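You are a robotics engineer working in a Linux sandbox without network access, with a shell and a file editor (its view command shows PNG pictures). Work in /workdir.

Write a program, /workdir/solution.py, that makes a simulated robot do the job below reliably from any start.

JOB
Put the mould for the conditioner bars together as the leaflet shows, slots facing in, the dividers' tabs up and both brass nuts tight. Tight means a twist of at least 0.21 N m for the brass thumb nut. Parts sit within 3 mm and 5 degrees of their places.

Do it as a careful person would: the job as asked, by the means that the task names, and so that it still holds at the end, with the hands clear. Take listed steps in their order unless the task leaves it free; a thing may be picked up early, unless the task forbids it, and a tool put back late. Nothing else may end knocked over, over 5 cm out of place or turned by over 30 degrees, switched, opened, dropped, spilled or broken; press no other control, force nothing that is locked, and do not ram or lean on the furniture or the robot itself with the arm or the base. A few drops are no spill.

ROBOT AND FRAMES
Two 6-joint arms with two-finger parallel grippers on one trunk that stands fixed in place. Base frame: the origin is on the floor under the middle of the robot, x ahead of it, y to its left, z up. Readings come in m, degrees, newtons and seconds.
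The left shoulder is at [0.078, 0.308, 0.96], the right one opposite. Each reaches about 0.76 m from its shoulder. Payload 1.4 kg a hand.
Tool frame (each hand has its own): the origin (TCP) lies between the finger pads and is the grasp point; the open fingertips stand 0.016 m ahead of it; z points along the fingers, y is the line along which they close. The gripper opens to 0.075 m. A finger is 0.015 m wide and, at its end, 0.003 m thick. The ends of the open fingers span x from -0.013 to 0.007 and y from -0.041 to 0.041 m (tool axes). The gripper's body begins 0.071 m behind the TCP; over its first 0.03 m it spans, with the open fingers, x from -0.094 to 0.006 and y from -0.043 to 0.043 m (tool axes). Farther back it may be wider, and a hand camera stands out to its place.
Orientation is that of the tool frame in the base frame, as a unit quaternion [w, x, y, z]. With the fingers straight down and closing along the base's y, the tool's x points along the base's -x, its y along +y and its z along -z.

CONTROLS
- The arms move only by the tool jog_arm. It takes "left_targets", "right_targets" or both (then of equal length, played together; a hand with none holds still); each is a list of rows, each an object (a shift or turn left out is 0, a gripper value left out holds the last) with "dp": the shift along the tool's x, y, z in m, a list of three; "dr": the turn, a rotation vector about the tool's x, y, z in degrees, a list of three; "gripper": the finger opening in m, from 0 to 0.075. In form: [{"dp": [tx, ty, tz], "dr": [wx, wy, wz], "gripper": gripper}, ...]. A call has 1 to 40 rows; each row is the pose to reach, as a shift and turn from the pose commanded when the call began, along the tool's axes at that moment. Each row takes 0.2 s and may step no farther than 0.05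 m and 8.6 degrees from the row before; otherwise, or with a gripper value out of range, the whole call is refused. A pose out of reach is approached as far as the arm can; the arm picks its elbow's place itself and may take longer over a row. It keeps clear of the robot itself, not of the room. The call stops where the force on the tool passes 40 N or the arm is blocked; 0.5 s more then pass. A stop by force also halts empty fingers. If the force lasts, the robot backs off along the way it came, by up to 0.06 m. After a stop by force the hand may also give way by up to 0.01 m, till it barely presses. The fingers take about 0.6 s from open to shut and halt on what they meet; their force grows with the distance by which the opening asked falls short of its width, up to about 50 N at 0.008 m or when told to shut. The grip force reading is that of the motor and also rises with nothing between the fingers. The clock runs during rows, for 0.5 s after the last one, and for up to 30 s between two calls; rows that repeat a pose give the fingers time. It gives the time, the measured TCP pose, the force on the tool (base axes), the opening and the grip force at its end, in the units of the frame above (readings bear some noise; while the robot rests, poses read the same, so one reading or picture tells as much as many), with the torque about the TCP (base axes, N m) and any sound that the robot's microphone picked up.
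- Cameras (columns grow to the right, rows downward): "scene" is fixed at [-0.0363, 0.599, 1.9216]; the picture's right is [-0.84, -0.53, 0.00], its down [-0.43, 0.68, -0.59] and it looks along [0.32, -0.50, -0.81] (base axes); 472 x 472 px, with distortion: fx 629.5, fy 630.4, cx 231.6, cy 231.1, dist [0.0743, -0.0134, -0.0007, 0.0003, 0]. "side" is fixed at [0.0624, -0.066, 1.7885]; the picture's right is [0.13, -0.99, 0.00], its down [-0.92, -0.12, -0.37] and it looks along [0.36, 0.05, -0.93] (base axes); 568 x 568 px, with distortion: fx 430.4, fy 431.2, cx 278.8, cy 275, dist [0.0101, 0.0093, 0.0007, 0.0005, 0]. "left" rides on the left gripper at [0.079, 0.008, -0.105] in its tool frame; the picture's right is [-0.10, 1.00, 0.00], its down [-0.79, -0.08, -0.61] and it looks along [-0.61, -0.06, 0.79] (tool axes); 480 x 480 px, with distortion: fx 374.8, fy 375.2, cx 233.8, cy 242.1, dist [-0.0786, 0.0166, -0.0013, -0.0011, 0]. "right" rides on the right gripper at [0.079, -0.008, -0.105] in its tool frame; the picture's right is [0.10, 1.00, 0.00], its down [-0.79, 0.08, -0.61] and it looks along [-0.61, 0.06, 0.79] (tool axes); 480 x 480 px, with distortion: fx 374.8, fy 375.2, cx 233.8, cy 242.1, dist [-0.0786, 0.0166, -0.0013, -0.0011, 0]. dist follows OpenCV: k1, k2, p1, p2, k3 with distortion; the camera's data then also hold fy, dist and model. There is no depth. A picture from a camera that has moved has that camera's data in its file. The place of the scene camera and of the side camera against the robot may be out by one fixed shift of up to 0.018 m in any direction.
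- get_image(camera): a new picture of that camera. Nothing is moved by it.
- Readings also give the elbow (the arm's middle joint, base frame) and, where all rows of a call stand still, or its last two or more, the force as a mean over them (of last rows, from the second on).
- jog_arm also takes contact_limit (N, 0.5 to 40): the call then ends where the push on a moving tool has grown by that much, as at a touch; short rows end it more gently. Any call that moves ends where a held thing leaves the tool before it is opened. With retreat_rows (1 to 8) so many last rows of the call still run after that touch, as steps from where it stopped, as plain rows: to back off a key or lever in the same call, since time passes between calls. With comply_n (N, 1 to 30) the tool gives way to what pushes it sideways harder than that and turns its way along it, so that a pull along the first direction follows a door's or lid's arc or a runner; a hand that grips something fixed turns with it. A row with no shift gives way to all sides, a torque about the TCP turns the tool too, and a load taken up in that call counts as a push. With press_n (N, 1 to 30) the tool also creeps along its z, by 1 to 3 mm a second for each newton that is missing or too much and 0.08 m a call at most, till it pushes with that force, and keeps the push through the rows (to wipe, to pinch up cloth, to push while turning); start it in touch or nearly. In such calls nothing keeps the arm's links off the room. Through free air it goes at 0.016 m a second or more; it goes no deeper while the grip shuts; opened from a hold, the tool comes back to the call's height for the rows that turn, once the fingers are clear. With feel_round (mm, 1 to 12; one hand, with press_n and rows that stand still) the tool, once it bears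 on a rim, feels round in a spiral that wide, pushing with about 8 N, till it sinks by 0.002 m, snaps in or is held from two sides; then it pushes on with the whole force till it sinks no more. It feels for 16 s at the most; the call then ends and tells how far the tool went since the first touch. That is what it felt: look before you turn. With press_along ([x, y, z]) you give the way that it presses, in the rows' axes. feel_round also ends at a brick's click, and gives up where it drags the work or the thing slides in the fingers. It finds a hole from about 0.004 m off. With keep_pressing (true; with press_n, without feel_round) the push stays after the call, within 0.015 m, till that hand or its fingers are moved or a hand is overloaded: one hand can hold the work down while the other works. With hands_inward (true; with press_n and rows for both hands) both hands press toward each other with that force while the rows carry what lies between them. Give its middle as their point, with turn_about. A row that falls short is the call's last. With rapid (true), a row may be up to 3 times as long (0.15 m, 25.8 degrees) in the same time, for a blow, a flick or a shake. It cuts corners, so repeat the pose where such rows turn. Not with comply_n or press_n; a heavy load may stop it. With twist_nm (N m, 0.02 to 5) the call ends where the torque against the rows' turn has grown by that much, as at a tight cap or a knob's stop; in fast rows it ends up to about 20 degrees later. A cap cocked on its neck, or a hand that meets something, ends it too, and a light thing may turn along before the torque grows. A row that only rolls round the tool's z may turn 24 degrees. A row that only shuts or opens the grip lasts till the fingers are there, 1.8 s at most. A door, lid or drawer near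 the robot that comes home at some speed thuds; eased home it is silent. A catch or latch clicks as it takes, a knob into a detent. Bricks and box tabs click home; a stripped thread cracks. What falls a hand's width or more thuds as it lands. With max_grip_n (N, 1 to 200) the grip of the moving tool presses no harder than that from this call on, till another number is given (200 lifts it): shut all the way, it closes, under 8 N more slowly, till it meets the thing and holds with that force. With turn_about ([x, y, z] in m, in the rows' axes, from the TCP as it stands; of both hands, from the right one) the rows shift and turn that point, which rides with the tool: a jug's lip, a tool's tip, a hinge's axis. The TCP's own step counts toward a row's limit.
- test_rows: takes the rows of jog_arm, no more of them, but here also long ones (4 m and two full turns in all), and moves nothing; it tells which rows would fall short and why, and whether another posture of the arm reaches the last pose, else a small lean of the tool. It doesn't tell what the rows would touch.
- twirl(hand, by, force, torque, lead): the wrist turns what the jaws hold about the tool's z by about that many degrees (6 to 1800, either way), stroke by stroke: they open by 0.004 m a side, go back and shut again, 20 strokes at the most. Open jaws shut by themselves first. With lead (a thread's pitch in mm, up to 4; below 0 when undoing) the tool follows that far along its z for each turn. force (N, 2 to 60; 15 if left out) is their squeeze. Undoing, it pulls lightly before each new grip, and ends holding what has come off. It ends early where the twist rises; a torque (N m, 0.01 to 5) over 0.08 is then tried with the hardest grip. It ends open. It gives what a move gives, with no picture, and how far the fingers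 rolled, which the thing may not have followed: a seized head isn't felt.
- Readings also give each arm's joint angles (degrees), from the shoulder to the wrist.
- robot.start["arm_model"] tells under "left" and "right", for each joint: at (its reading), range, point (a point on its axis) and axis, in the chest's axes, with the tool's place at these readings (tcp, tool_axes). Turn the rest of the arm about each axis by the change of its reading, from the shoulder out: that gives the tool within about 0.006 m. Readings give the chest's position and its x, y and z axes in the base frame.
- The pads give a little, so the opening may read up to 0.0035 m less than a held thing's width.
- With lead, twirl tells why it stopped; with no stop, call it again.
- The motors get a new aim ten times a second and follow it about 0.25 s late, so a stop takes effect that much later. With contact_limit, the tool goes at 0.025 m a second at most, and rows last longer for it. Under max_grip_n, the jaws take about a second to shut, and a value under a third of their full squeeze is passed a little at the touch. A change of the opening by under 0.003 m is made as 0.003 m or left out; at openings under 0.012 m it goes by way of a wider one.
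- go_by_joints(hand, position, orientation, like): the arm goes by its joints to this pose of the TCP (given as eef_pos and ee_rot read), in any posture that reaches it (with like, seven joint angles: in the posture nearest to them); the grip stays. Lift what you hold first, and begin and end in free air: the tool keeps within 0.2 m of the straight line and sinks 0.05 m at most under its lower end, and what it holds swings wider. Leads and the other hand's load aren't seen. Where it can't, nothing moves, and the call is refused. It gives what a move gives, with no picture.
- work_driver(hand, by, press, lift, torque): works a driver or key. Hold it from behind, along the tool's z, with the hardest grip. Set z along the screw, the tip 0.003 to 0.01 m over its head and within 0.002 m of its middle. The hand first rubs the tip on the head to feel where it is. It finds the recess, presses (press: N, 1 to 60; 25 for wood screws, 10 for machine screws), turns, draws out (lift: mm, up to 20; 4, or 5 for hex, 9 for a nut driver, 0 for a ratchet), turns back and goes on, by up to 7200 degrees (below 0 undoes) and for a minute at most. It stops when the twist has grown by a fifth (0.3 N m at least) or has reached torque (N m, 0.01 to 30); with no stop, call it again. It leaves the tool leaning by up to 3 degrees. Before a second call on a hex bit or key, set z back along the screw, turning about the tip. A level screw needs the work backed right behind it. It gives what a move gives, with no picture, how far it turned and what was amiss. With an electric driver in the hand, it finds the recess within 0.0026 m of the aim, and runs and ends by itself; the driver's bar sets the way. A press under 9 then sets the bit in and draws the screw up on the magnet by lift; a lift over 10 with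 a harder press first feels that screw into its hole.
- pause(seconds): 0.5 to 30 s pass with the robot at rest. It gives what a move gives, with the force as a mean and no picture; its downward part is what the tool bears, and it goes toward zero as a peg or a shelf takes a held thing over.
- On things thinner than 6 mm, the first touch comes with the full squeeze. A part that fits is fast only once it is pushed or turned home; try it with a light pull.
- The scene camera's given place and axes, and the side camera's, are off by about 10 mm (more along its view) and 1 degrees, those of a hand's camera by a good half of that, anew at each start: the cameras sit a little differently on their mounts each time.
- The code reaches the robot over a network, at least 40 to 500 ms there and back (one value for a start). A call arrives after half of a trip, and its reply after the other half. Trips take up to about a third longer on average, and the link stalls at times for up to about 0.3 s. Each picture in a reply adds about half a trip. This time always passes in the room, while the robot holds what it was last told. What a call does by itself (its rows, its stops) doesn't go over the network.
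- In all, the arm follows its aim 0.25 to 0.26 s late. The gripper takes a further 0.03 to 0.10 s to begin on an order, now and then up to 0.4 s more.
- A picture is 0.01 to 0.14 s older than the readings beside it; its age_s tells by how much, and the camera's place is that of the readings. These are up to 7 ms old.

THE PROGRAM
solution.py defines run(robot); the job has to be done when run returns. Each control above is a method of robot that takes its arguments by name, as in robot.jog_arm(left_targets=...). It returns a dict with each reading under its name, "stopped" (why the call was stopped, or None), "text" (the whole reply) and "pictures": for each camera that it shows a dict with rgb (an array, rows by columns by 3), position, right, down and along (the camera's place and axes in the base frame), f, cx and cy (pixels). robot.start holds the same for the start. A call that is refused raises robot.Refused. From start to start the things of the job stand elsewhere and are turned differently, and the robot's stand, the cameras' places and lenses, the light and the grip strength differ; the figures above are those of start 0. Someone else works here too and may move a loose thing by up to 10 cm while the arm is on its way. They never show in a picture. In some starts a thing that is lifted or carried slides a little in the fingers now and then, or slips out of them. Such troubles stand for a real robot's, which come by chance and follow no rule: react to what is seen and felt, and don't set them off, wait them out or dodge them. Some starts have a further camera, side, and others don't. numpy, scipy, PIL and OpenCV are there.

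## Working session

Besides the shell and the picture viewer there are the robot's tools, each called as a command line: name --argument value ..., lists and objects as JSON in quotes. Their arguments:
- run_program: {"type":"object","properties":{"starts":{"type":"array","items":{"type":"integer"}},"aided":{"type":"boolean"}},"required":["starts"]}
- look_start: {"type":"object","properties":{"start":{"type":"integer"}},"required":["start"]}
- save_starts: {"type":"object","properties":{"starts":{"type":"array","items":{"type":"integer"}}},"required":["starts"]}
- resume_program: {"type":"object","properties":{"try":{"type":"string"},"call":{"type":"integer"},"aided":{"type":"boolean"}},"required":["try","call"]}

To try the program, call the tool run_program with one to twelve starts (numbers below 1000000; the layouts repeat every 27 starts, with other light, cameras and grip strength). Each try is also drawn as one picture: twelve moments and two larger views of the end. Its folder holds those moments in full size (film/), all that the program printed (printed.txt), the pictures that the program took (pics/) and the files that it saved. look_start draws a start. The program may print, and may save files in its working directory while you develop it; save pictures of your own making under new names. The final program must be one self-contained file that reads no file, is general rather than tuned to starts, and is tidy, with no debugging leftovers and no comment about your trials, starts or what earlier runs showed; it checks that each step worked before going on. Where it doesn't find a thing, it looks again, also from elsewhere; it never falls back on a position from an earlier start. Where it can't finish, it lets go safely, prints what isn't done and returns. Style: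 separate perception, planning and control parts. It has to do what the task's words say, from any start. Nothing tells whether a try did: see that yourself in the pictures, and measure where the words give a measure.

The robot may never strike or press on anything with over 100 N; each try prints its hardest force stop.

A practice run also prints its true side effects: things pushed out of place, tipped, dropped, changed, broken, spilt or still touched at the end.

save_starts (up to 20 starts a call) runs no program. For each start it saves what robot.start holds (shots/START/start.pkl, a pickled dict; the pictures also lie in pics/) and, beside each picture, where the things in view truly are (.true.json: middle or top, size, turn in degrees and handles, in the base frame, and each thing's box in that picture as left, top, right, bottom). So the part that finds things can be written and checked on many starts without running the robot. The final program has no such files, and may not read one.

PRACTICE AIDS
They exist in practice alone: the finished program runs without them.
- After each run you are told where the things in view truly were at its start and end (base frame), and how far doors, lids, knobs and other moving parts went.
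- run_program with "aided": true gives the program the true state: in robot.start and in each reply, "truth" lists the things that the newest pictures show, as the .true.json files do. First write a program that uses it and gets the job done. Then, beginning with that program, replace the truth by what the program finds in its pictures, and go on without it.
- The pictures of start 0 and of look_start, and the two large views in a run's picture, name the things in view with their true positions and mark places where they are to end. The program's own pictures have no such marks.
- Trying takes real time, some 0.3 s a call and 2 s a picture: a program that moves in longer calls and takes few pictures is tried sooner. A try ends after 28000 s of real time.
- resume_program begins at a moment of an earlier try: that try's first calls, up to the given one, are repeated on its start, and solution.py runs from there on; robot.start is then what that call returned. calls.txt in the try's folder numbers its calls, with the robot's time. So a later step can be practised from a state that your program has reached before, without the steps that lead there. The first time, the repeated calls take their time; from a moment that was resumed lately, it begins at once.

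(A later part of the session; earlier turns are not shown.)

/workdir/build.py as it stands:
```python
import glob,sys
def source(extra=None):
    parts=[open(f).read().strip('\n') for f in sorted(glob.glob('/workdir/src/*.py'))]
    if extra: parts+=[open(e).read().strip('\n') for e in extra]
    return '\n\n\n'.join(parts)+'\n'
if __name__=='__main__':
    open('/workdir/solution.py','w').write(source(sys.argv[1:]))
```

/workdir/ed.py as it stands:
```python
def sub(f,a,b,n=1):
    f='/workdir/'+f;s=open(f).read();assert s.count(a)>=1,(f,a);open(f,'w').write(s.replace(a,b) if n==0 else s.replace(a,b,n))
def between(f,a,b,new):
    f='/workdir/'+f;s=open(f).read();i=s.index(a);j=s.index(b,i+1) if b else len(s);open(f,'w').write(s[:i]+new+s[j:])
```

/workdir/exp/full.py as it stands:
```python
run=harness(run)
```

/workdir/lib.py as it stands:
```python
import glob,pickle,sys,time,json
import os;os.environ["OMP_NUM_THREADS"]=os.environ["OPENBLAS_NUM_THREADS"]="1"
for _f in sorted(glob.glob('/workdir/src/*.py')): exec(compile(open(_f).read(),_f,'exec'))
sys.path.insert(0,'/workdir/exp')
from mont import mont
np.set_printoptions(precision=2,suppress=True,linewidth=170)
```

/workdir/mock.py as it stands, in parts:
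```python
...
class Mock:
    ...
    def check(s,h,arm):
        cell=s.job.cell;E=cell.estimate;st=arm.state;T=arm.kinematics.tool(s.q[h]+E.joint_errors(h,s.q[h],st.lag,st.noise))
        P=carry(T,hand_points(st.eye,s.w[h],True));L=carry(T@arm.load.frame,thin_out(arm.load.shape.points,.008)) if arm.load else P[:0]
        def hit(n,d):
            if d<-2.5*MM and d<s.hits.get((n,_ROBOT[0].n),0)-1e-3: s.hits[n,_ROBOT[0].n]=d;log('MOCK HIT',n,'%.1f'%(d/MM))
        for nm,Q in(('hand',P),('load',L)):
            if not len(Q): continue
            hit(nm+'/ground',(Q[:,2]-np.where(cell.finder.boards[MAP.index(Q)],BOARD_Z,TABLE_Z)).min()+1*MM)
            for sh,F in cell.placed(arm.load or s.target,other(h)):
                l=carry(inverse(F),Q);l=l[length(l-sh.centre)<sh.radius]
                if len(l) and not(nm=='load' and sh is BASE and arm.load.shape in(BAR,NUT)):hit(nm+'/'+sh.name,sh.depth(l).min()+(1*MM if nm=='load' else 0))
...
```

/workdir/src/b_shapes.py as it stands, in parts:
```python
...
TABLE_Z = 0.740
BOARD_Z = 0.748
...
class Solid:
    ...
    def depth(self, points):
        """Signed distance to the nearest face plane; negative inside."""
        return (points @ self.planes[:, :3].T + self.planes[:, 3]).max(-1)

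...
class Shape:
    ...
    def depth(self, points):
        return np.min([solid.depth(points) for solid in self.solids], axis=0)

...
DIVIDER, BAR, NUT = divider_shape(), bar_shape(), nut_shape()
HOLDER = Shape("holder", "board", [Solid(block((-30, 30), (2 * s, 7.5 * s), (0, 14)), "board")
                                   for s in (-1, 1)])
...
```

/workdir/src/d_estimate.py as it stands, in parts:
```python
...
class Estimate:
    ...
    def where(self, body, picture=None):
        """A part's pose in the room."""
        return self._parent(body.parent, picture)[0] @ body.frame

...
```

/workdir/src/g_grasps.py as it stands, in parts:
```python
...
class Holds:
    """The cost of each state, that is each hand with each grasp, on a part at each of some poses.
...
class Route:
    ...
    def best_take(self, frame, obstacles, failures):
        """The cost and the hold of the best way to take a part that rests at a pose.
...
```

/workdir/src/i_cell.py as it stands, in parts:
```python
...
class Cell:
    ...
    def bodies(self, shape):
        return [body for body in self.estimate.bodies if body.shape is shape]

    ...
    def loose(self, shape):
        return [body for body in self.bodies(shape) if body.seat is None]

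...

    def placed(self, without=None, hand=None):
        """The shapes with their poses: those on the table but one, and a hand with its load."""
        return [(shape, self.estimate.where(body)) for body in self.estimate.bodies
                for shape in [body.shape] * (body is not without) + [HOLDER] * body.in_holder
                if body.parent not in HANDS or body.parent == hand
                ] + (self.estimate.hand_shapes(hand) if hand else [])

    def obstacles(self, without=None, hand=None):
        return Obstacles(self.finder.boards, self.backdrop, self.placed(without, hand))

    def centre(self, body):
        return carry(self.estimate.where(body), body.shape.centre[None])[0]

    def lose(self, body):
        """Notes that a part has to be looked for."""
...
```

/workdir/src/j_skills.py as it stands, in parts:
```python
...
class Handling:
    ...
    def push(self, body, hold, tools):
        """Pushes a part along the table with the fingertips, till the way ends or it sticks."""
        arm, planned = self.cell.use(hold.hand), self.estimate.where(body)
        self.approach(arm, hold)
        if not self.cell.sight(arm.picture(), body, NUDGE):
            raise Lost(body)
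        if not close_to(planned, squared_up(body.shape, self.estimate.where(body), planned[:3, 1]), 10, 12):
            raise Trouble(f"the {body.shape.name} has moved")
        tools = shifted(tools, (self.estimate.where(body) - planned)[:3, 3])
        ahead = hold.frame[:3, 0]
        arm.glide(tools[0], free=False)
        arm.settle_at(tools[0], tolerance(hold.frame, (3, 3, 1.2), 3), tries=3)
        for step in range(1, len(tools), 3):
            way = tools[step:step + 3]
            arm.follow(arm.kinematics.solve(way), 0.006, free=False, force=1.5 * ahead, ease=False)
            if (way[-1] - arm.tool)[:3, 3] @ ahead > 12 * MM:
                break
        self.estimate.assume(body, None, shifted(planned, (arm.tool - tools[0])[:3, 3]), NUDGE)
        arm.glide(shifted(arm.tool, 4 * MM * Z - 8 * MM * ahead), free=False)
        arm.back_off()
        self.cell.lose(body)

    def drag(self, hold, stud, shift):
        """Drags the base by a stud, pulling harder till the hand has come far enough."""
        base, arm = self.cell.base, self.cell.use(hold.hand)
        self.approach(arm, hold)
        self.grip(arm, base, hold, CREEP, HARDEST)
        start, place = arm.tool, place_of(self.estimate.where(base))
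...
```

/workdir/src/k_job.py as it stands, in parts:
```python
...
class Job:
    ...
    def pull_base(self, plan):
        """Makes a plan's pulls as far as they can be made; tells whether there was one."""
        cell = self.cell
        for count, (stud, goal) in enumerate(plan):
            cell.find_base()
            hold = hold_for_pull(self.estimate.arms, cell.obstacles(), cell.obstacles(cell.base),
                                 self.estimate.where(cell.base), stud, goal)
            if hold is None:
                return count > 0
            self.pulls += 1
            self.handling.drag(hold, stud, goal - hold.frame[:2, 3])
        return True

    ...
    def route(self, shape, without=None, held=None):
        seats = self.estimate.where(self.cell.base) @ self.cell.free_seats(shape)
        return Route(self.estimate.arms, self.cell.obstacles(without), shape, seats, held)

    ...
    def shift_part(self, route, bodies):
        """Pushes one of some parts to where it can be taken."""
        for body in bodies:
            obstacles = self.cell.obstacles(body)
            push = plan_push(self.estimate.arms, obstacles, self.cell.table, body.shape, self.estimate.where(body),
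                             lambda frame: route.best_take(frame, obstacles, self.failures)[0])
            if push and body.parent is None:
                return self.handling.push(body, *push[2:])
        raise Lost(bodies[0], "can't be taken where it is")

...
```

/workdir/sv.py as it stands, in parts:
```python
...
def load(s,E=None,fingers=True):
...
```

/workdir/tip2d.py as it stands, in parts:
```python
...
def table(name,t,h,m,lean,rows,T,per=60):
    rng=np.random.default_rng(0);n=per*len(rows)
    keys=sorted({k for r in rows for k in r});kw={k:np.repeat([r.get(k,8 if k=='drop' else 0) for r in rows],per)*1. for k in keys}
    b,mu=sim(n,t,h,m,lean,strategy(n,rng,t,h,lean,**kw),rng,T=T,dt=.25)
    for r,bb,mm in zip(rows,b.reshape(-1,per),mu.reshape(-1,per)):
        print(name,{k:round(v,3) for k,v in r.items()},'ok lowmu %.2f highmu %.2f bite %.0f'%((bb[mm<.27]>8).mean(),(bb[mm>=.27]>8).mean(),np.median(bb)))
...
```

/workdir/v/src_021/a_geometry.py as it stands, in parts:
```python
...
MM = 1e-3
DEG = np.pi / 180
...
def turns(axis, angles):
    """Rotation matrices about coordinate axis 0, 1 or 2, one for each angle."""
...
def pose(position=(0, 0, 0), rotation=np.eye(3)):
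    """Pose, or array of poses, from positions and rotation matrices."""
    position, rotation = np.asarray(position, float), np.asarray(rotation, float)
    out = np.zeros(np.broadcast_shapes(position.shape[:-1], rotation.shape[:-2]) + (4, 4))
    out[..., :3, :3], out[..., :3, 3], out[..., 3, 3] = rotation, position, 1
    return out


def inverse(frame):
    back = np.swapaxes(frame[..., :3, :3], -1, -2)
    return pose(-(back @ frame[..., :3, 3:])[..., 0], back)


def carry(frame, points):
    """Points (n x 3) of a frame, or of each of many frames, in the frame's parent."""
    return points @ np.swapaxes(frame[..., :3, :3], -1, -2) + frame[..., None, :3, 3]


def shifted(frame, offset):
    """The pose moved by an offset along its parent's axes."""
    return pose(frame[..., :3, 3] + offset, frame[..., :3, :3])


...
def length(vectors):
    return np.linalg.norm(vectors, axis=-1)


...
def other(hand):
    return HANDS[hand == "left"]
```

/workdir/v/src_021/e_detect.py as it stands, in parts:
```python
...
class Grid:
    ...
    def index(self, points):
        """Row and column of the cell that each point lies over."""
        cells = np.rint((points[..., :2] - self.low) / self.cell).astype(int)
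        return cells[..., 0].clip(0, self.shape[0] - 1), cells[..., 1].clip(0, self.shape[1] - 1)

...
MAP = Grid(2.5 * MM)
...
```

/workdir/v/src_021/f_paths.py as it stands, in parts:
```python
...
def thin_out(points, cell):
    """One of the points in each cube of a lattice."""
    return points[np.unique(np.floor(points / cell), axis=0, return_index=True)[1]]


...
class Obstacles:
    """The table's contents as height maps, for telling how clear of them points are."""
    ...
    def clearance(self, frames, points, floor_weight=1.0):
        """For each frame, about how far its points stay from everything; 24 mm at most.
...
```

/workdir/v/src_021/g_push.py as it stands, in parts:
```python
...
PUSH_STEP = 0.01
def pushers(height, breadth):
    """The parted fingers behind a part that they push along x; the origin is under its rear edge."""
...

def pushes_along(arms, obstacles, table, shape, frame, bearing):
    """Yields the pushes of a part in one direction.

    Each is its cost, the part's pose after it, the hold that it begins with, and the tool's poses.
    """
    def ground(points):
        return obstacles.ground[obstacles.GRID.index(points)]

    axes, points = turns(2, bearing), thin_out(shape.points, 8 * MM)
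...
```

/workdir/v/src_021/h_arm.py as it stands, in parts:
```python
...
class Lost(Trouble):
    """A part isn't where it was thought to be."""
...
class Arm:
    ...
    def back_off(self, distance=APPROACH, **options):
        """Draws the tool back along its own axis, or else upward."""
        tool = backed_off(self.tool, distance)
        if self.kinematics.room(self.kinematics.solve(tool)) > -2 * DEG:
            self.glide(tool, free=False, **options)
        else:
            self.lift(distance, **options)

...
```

View /workdir/v/a.png

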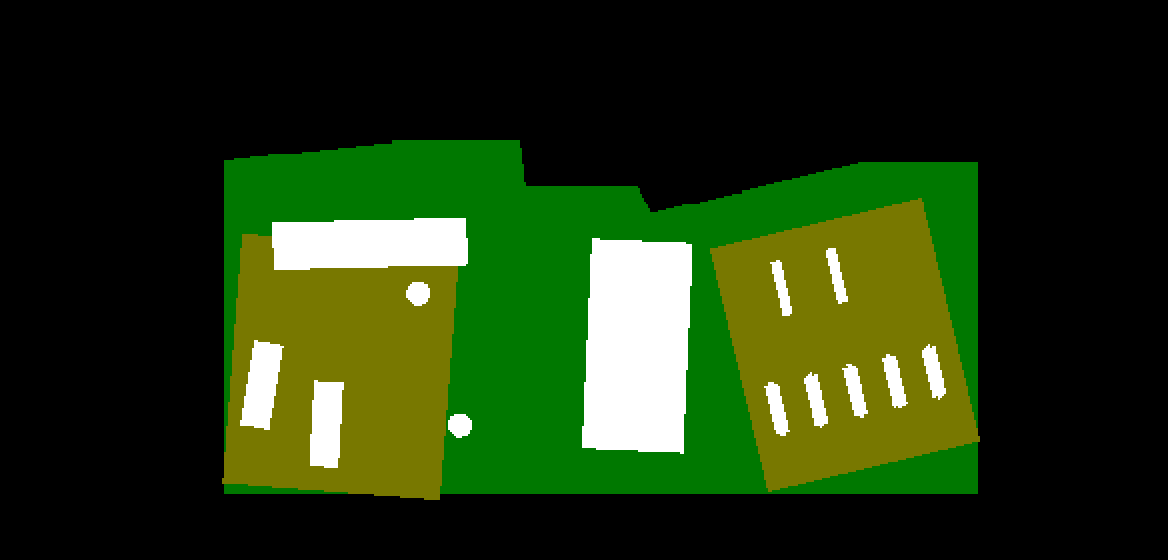

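```bash
cd /workdir && python3 - <<'E'
from ed import *
sub('src/i_cell.py','''    def placed(self, without=None, hand=None):
        """The shapes with their poses: those on the table but one, and a hand with its load."""
        return [(shape, self.estimate.where(body)) for body in self.estimate.bodies
                for shape in [body.shape] * (body is not without) + [HOLDER] * body.in_holder''','''    def placed(self, *without, hand=None):
        """The shapes with their poses: those on the table but some, and a hand with its load."""
        return [(shape, self.estimate.where(body)) for body in self.estimate.bodies
                for shape in [body.shape] * (body not in without) + [HOLDER] * body.in_holder''')
sub('src/i_cell.py','''    def obstacles(self, without=None, hand=None):
        return Obstacles(self.finder.boards, self.backdrop, self.placed(without, hand))''','''    def obstacles(self, *without, hand=None):
        return Obstacles(self.finder.boards, self.backdrop, self.placed(*without, hand=hand))''')
sub('mock.py','cell.placed(arm.load or s.target,other(h))','cell.placed(arm.load or s.target,hand=other(h))')
between('src/g_push.py','def pushes_along',None,'''def pushes_along(arms, obstacles, firm, table, shape, frame, bearing):
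    """Yields the pushes of a part in one direction; firm has the obstacles that mustn't be shoved.

    Each is its cost, the part's pose after it, the hold that it begins with, and the tool's poses.
    """
    def ground(points):
        return obstacles.ground[obstacles.GRID.index(points)]

    def keeps_clear(things):
        gaps = things.clearance(frames, points, floor_weight=0)
        return np.minimum.accumulate(gaps >= min(gaps[0], 4 * MM))

    axes, points = turns(2, bearing), thin_out(shape.points, 8 * MM)
    corners = carry(frame, shape.corners) @ axes
    low, size = corners.min(0), np.ptp(corners, axis=0)
    shifts = np.outer(np.arange(15) * PUSH_STEP, axes[:, 0])
    frames, rears = shifted(frame, shifts), pose(axes @ (low + size * Y / 2) + shifts, axes)
    behind = np.array(list(itertools.product((-35, -20, -5), (-25, 0, 25), [0]))) * MM
    rears[:, 2, 3] = ground(carry(rears, behind * (1, min(size[1] / 0.1, 1), 1))).max(1)
    grasps = pushers(size[2], size[1])
    first, rest = (Holds(arms, things, places, grasps, np.zeros(1))
                   for things, places in ((obstacles, rears[:1]), (firm, rears[1:])))
    costs = np.maximum.accumulate(np.vstack([first.costs, rest.costs]))
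    under = carry(frames, points)
    levels, supported = ground(under), table[MAP.index(under)].mean(1)
    fine = keeps_clear(firm) & np.minimum.accumulate(supported >= min(supported[0], 0.8))
    shoves = ~keeps_clear(obstacles)
    for end in (3, 5, 7, 9, 11, 14):
        state = costs[end].argmin()
        if fine[end] and np.isfinite(costs[end, state]):
            climbs, straddles = levels[:end + 1].max() > low[2] + 3 * MM, np.ptp(levels[end]) > 0
            level = BOARD_Z if np.median(levels[end]) > TABLE_Z else TABLE_Z
            hold = first.hold(0, state)
            yield (costs[end, state] + 0.05 * end + 3 * climbs + 2 * straddles + 1.5 * shoves[end],
                   shifted(frames[end], (level - low[2]) * Z), hold, rears[:end + 1] @ hold.grasp.tool)


def plan_push(arms, obstacles, firm, table, shape, frame, worth):
    """The hold and the tool's poses for the best push of a low part, or None.

    worth gives the cost of going on from a pose of the part; the push may also fall short.
    """
    def total(cost, end, hold, _):
        onward = worth(end)
        short = shifted(end, -2 * PUSH_STEP * hold.frame[:3, 0])
        return cost + onward + (3 * np.isinf(worth(short)) if np.isfinite(onward) else 0)

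    if np.ptp(carry(frame, shape.corners)[:, 2]) > 0.036:
        return None
    bearings = [np.arctan2(axis[1], axis[0]) + turn for axis in frame[:3, :3].T if abs(axis[2]) < 0.3
                for turn in (0, np.pi)]
    if shape is NUT:
        bearings = np.arange(0, 360, 20) * DEG
    pushes = [push for bearing in bearings
              for push in pushes_along(arms, obstacles, firm, table, shape, frame, bearing)]
    totals = np.array([total(*push) for push in pushes])
    return pushes[totals.argmin()][2:] if np.isfinite(totals).any() else None
''')
between('src/k_job.py','        for body in bodies:\n            obstacles = self.cell.obstacles(body)','        raise Lost(bodies[0]','''        cell = self.cell
        for body in (body for body in bodies if body.parent is None):
            nuts = [nut for nut in cell.loose(NUT) if body.shape is not NUT]
            firm = cell.obstacles(body, *nuts)
            push = plan_push(self.estimate.arms, cell.obstacles(body), firm, cell.table, body.shape,
                             self.estimate.where(body), lambda frame: route.best_take(frame, firm, self.failures)[0])
            if push:
                return self.handling.push(body, *push)
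''')
sub('src/j_skills.py','''        arm.back_off()
        self.cell.lose(body)
''','''        arm.back_off()
        frame = self.estimate.where(body)
        for nut in self.cell.loose(NUT):
            way = self.cell.centre(nut) + np.outer(np.linspace(0, length((frame - planned)[:3, 3])), ahead)
            if body.shape.depth(carry(inverse(frame), way)).min() < 0.025:
                self.cell.lose(nut)
        self.cell.lose(body)
''')
E
grep -n "class Body" -A14 src/d_estimate.py; grep -n "obstacles(" src/*.py | grep -v "def " | cut -c1-150; python3 mock.py runs/021_start13/ck95.pkl runs/021_start13/ck113.pkl; grep -a -E "PUSH |PICK|PUT_DOWN|HAND_OVER|PRINT|MOCK" v/mock/13.txt | cut -c1-150 | head -20
```

```text
48:class Body:
49-    """A part. Its pose is kept in its parent's frame: the room (None), a hand or the base."""
50-    shape: Shape
51-    frame: np.ndarray
52-    block: slice
53-    parent: object = None
54-    in_holder: bool = False
55-    seat: np.ndarray = None     # its place on the base, once it has been put there
56-    tight: bool = False
57-
58-
59-class TrueKinematics(Kinematics):
60-    """An arm with its errors. Both its readings and its real joints must keep their limits."""
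61-
62-    def __init__(self, hand):
src/i_cell.py:83:        path = plan_way(arm.kinematics, self.obstacles(hand=other(arm.hand)), self.outline(arm, grip),
src/i_cell.py:93:        obstacles, points = self.obstacles(), self.outline(arm)
src/i_cell.py:162:        fine = ((self.obstacles().clearance(tools, points) >= 24 * MM)
src/k_job.py:46:        parts = [(shape, self.estimate.where(body), cell.obstacles(body))
src/k_job.py:48:        site = Site(arms, parts, cell.obstacles(cell.base), cell.table)
src/k_job.py:62:            hold = hold_for_pull(self.estimate.arms, cell.obstacles(), cell.obstacles(cell.base),
src/k_job.py:97:        return Route(self.estimate.arms, self.cell.obstacles(without), shape, seats, held)
src/k_job.py:107:            cost, hold, body = min((route.best_take(self.estimate.where(body), cell.obstacles(body),
src/k_job.py:127:            firm = cell.obstacles(body, *nuts)
src/k_job.py:128:            push = plan_push(self.estimate.arms, cell.obstacles(body), firm, cell.table, body.shape,
src/k_job.py:167:        body, obstacles = arm.load, self.cell.obstacles()
The mould is assembled.
13 sim 883 cpu 103 {'DRAG': 0, 'PICK': 14, 'PUT_DOWN': 2, 'HAND_OVER': 1, 'PUSH': 1, 'TROUBLE': 0, 'MOCK': 1}
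The mould is assembled.
13 sim 889 cpu 97 {'DRAG': 0, 'PICK': 14, 'PUT_DOWN': 2, 'HAND_OVER': 1, 'PUSH': 1, 'TROUBLE': 0, 'MOCK': 1}
[0] PUSH t=0 side left c[-30.   0.   7.] tilt 32 lean 0 open 60 at [603. 197. 740.] by [-90.  -3.   8.]
[8] PICK t=24 side left c[30.  0. 28.] tilt 12 lean 0 open 75 at [458. 192. 769.]
[12] HAND_OVER t=35 left c[30.  0. 28.] tilt 48 lean 0 open 75 at [430.  61. 883.] -> right c[-36.   0.  42.] tilt 43 lean 0 open 38 at [430.  61. 883
[21] MOCK HIT load/base -2.6
[26] PICK t=73 end wall right c[ 0.  0. 38.] tilt 10 lean 0 open 34 at [ 518. -319.  748.]
[37] PICK t=98 end wall right c[ 0.  0. 38.] tilt 20 lean 0 open 34 at [ 535. -387.  748.]
[48] PICK t=124 divider right c[ 0.  0. 58.] tilt 10 lean 0 open 27 at [ 379. -361.  749.]
[58] PICK t=149 divider right c[ 0.  0. 58.] tilt 5 lean 0 open 27 at [ 367. -313.  749.]
[68] PICK t=174 divider right c[ 0.  0. 58.] tilt 15 lean 0 open 27 at [ 390. -410.  748.]
[78] PICK t=199 divider right c[ 0.  0. 58.] tilt 5 lean 0 open 27 at [ 402. -460.  748.]
[88] PICK t=224 divider right c[ 0.  0. 58.] tilt 10 lean 0 open 27 at [ 414. -509.  748.]
[98] PICK t=249 clamp bar left c[22.  0.  5.] tilt 20 lean 0 open 58 at [397. 332. 757.]
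[109] PICK t=277 clamp bar left c[0. 0. 5.] tilt 5 lean 0 open 58 at [348. 251. 756.]
[113] PUT_DOWN t=287 left c[0. 0. 5.] tilt 5 lean 0 open 58 at [342.  10. 749.]
[118] PICK t=299 clamp bar right c[0. 0. 5.] tilt 10 lean 0 open 58 at [343.   9. 749.]
[130] PRINT Trying again: mock search.
[130] PICK t=336 nut right c[ 0.  0. 14.] tilt 8 lean 0 open 51 at [347.  84. 739.]
[193] PICK t=595 nut left c[ 0.  0. 14.] tilt 0 lean 0 open 51 at [512. 136. 747.]
[198] PUT_DOWN t=611 left c[ 0.  0. 14.] tilt 0 lean 0 open 51 at [325.  65. 740.]
[203] PICK t=623 nut right c[ 0.  0. 14.] tilt 23 lean 0 open 51 at [326.  64. 740.]
```

```bash
cd /workdir && grep -a "PRINT MB" runs/021_*/log.txt; stat -c '%y %n' runs/021_*/solution.py runs/021_*/log.txt | cut -c12-19,36-; sed -n 45,48p src/d_estimate.py; nproc
```

```text
runs/021_start1/log.txt:[518] PRINT MB 305 calls 518 sim 988 real 1934 robot 1659
runs/021_start12/log.txt:[650] PRINT MB 302 calls 650 sim 1096 real 2078 robot 1816
runs/021_start13/log.txt:[185] PRINT MB 313 calls 185 sim 634 real 1177 robot 642
runs/021_start14/log.txt:[289] PRINT MB 299 calls 289 sim 818 real 1350 robot 909
runs/021_start17/log.txt:[633] PRINT MB 304 calls 633 sim 1082 real 2081 robot 1808
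runs/021_start19/log.txt:[556] PRINT MB 302 calls 556 sim 1413 real 2395 robot 2103
runs/021_start25/log.txt:[271] PRINT MB 295 calls 271 sim 835 real 1288 robot 853
runs/021_start3/log.txt:[779] PRINT MB 305 calls 779 sim 1602 real 2676 robot 2384
runs/021_start7/log.txt:[230] PRINT MB 293 calls 230 sim 545 real 948 robot 644
runs/021_start9/log.txt:[346] PRINT MB 310 calls 346 sim 828 real 1331 robot 922
04:47:54 runs/021_start1/solution.py
04:48:08 runs/021_start12/solution.py
04:47:54 runs/021_start13/solution.py
04:47:53 runs/021_start14/solution.py
04:48:10 runs/021_start17/solution.py
04:48:24 runs/021_start19/solution.py
04:47:54 runs/021_start25/solution.py
04:48:09 runs/021_start3/solution.py
04:48:24 runs/021_start7/solution.py
04:48:08 runs/021_start9/solution.py
05:20:09 runs/021_start1/log.txt
05:22:47 runs/021_start12/log.txt
05:07:32 runs/021_start13/log.txt
05:10:24 runs/021_start14/log.txt
05:22:53 runs/021_start17/log.txt
05:28:20 runs/021_start19/log.txt
05:09:23 runs/021_start25/log.txt
05:32:47 runs/021_start3/log.txt
05:04:13 runs/021_start7/log.txt
05:10:20 runs/021_start9/log.txt


@dataclass(eq=False)
class Body:
2
```

```bash
cd /workdir && python3 build.py exp/harness.py exp/full.py && rm -rf v/src_028 && cp -r src v/src_028 && sed -i 's/name=src.split(.start.)\[-1\].split(.\/.)\[0\]/name=src.split("start")[-1].split("\/")[0]/' mock.py && cat > mockall.sh <<'E'
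#!/bin/bash
# dry runs of layouts from their truth
for s in "$@"; do OMP_NUM_THREADS=1 nice -n 19 python3 mock.py t$s 2>&1 | tr '\n' ' ' | cut -c1-400; echo; done
E
chmod +x mockall.sh; (setsid nohup ./mockall.sh 7 0 1 4 5 6 9 11 14 16 21 24 25 3 17 19 2 8 10 12 13 15 18 20 22 23 26 > v/mockall.txt 2>&1 &); sleep 20; cat v/mockall.txt; tail -3 v/mock/t7.txt | cut -c1-150
```

```text
bash: line 532: setsid: command not foundtail: cannot open 'v/mock/t7.txt' for reading: No such file or directory
```

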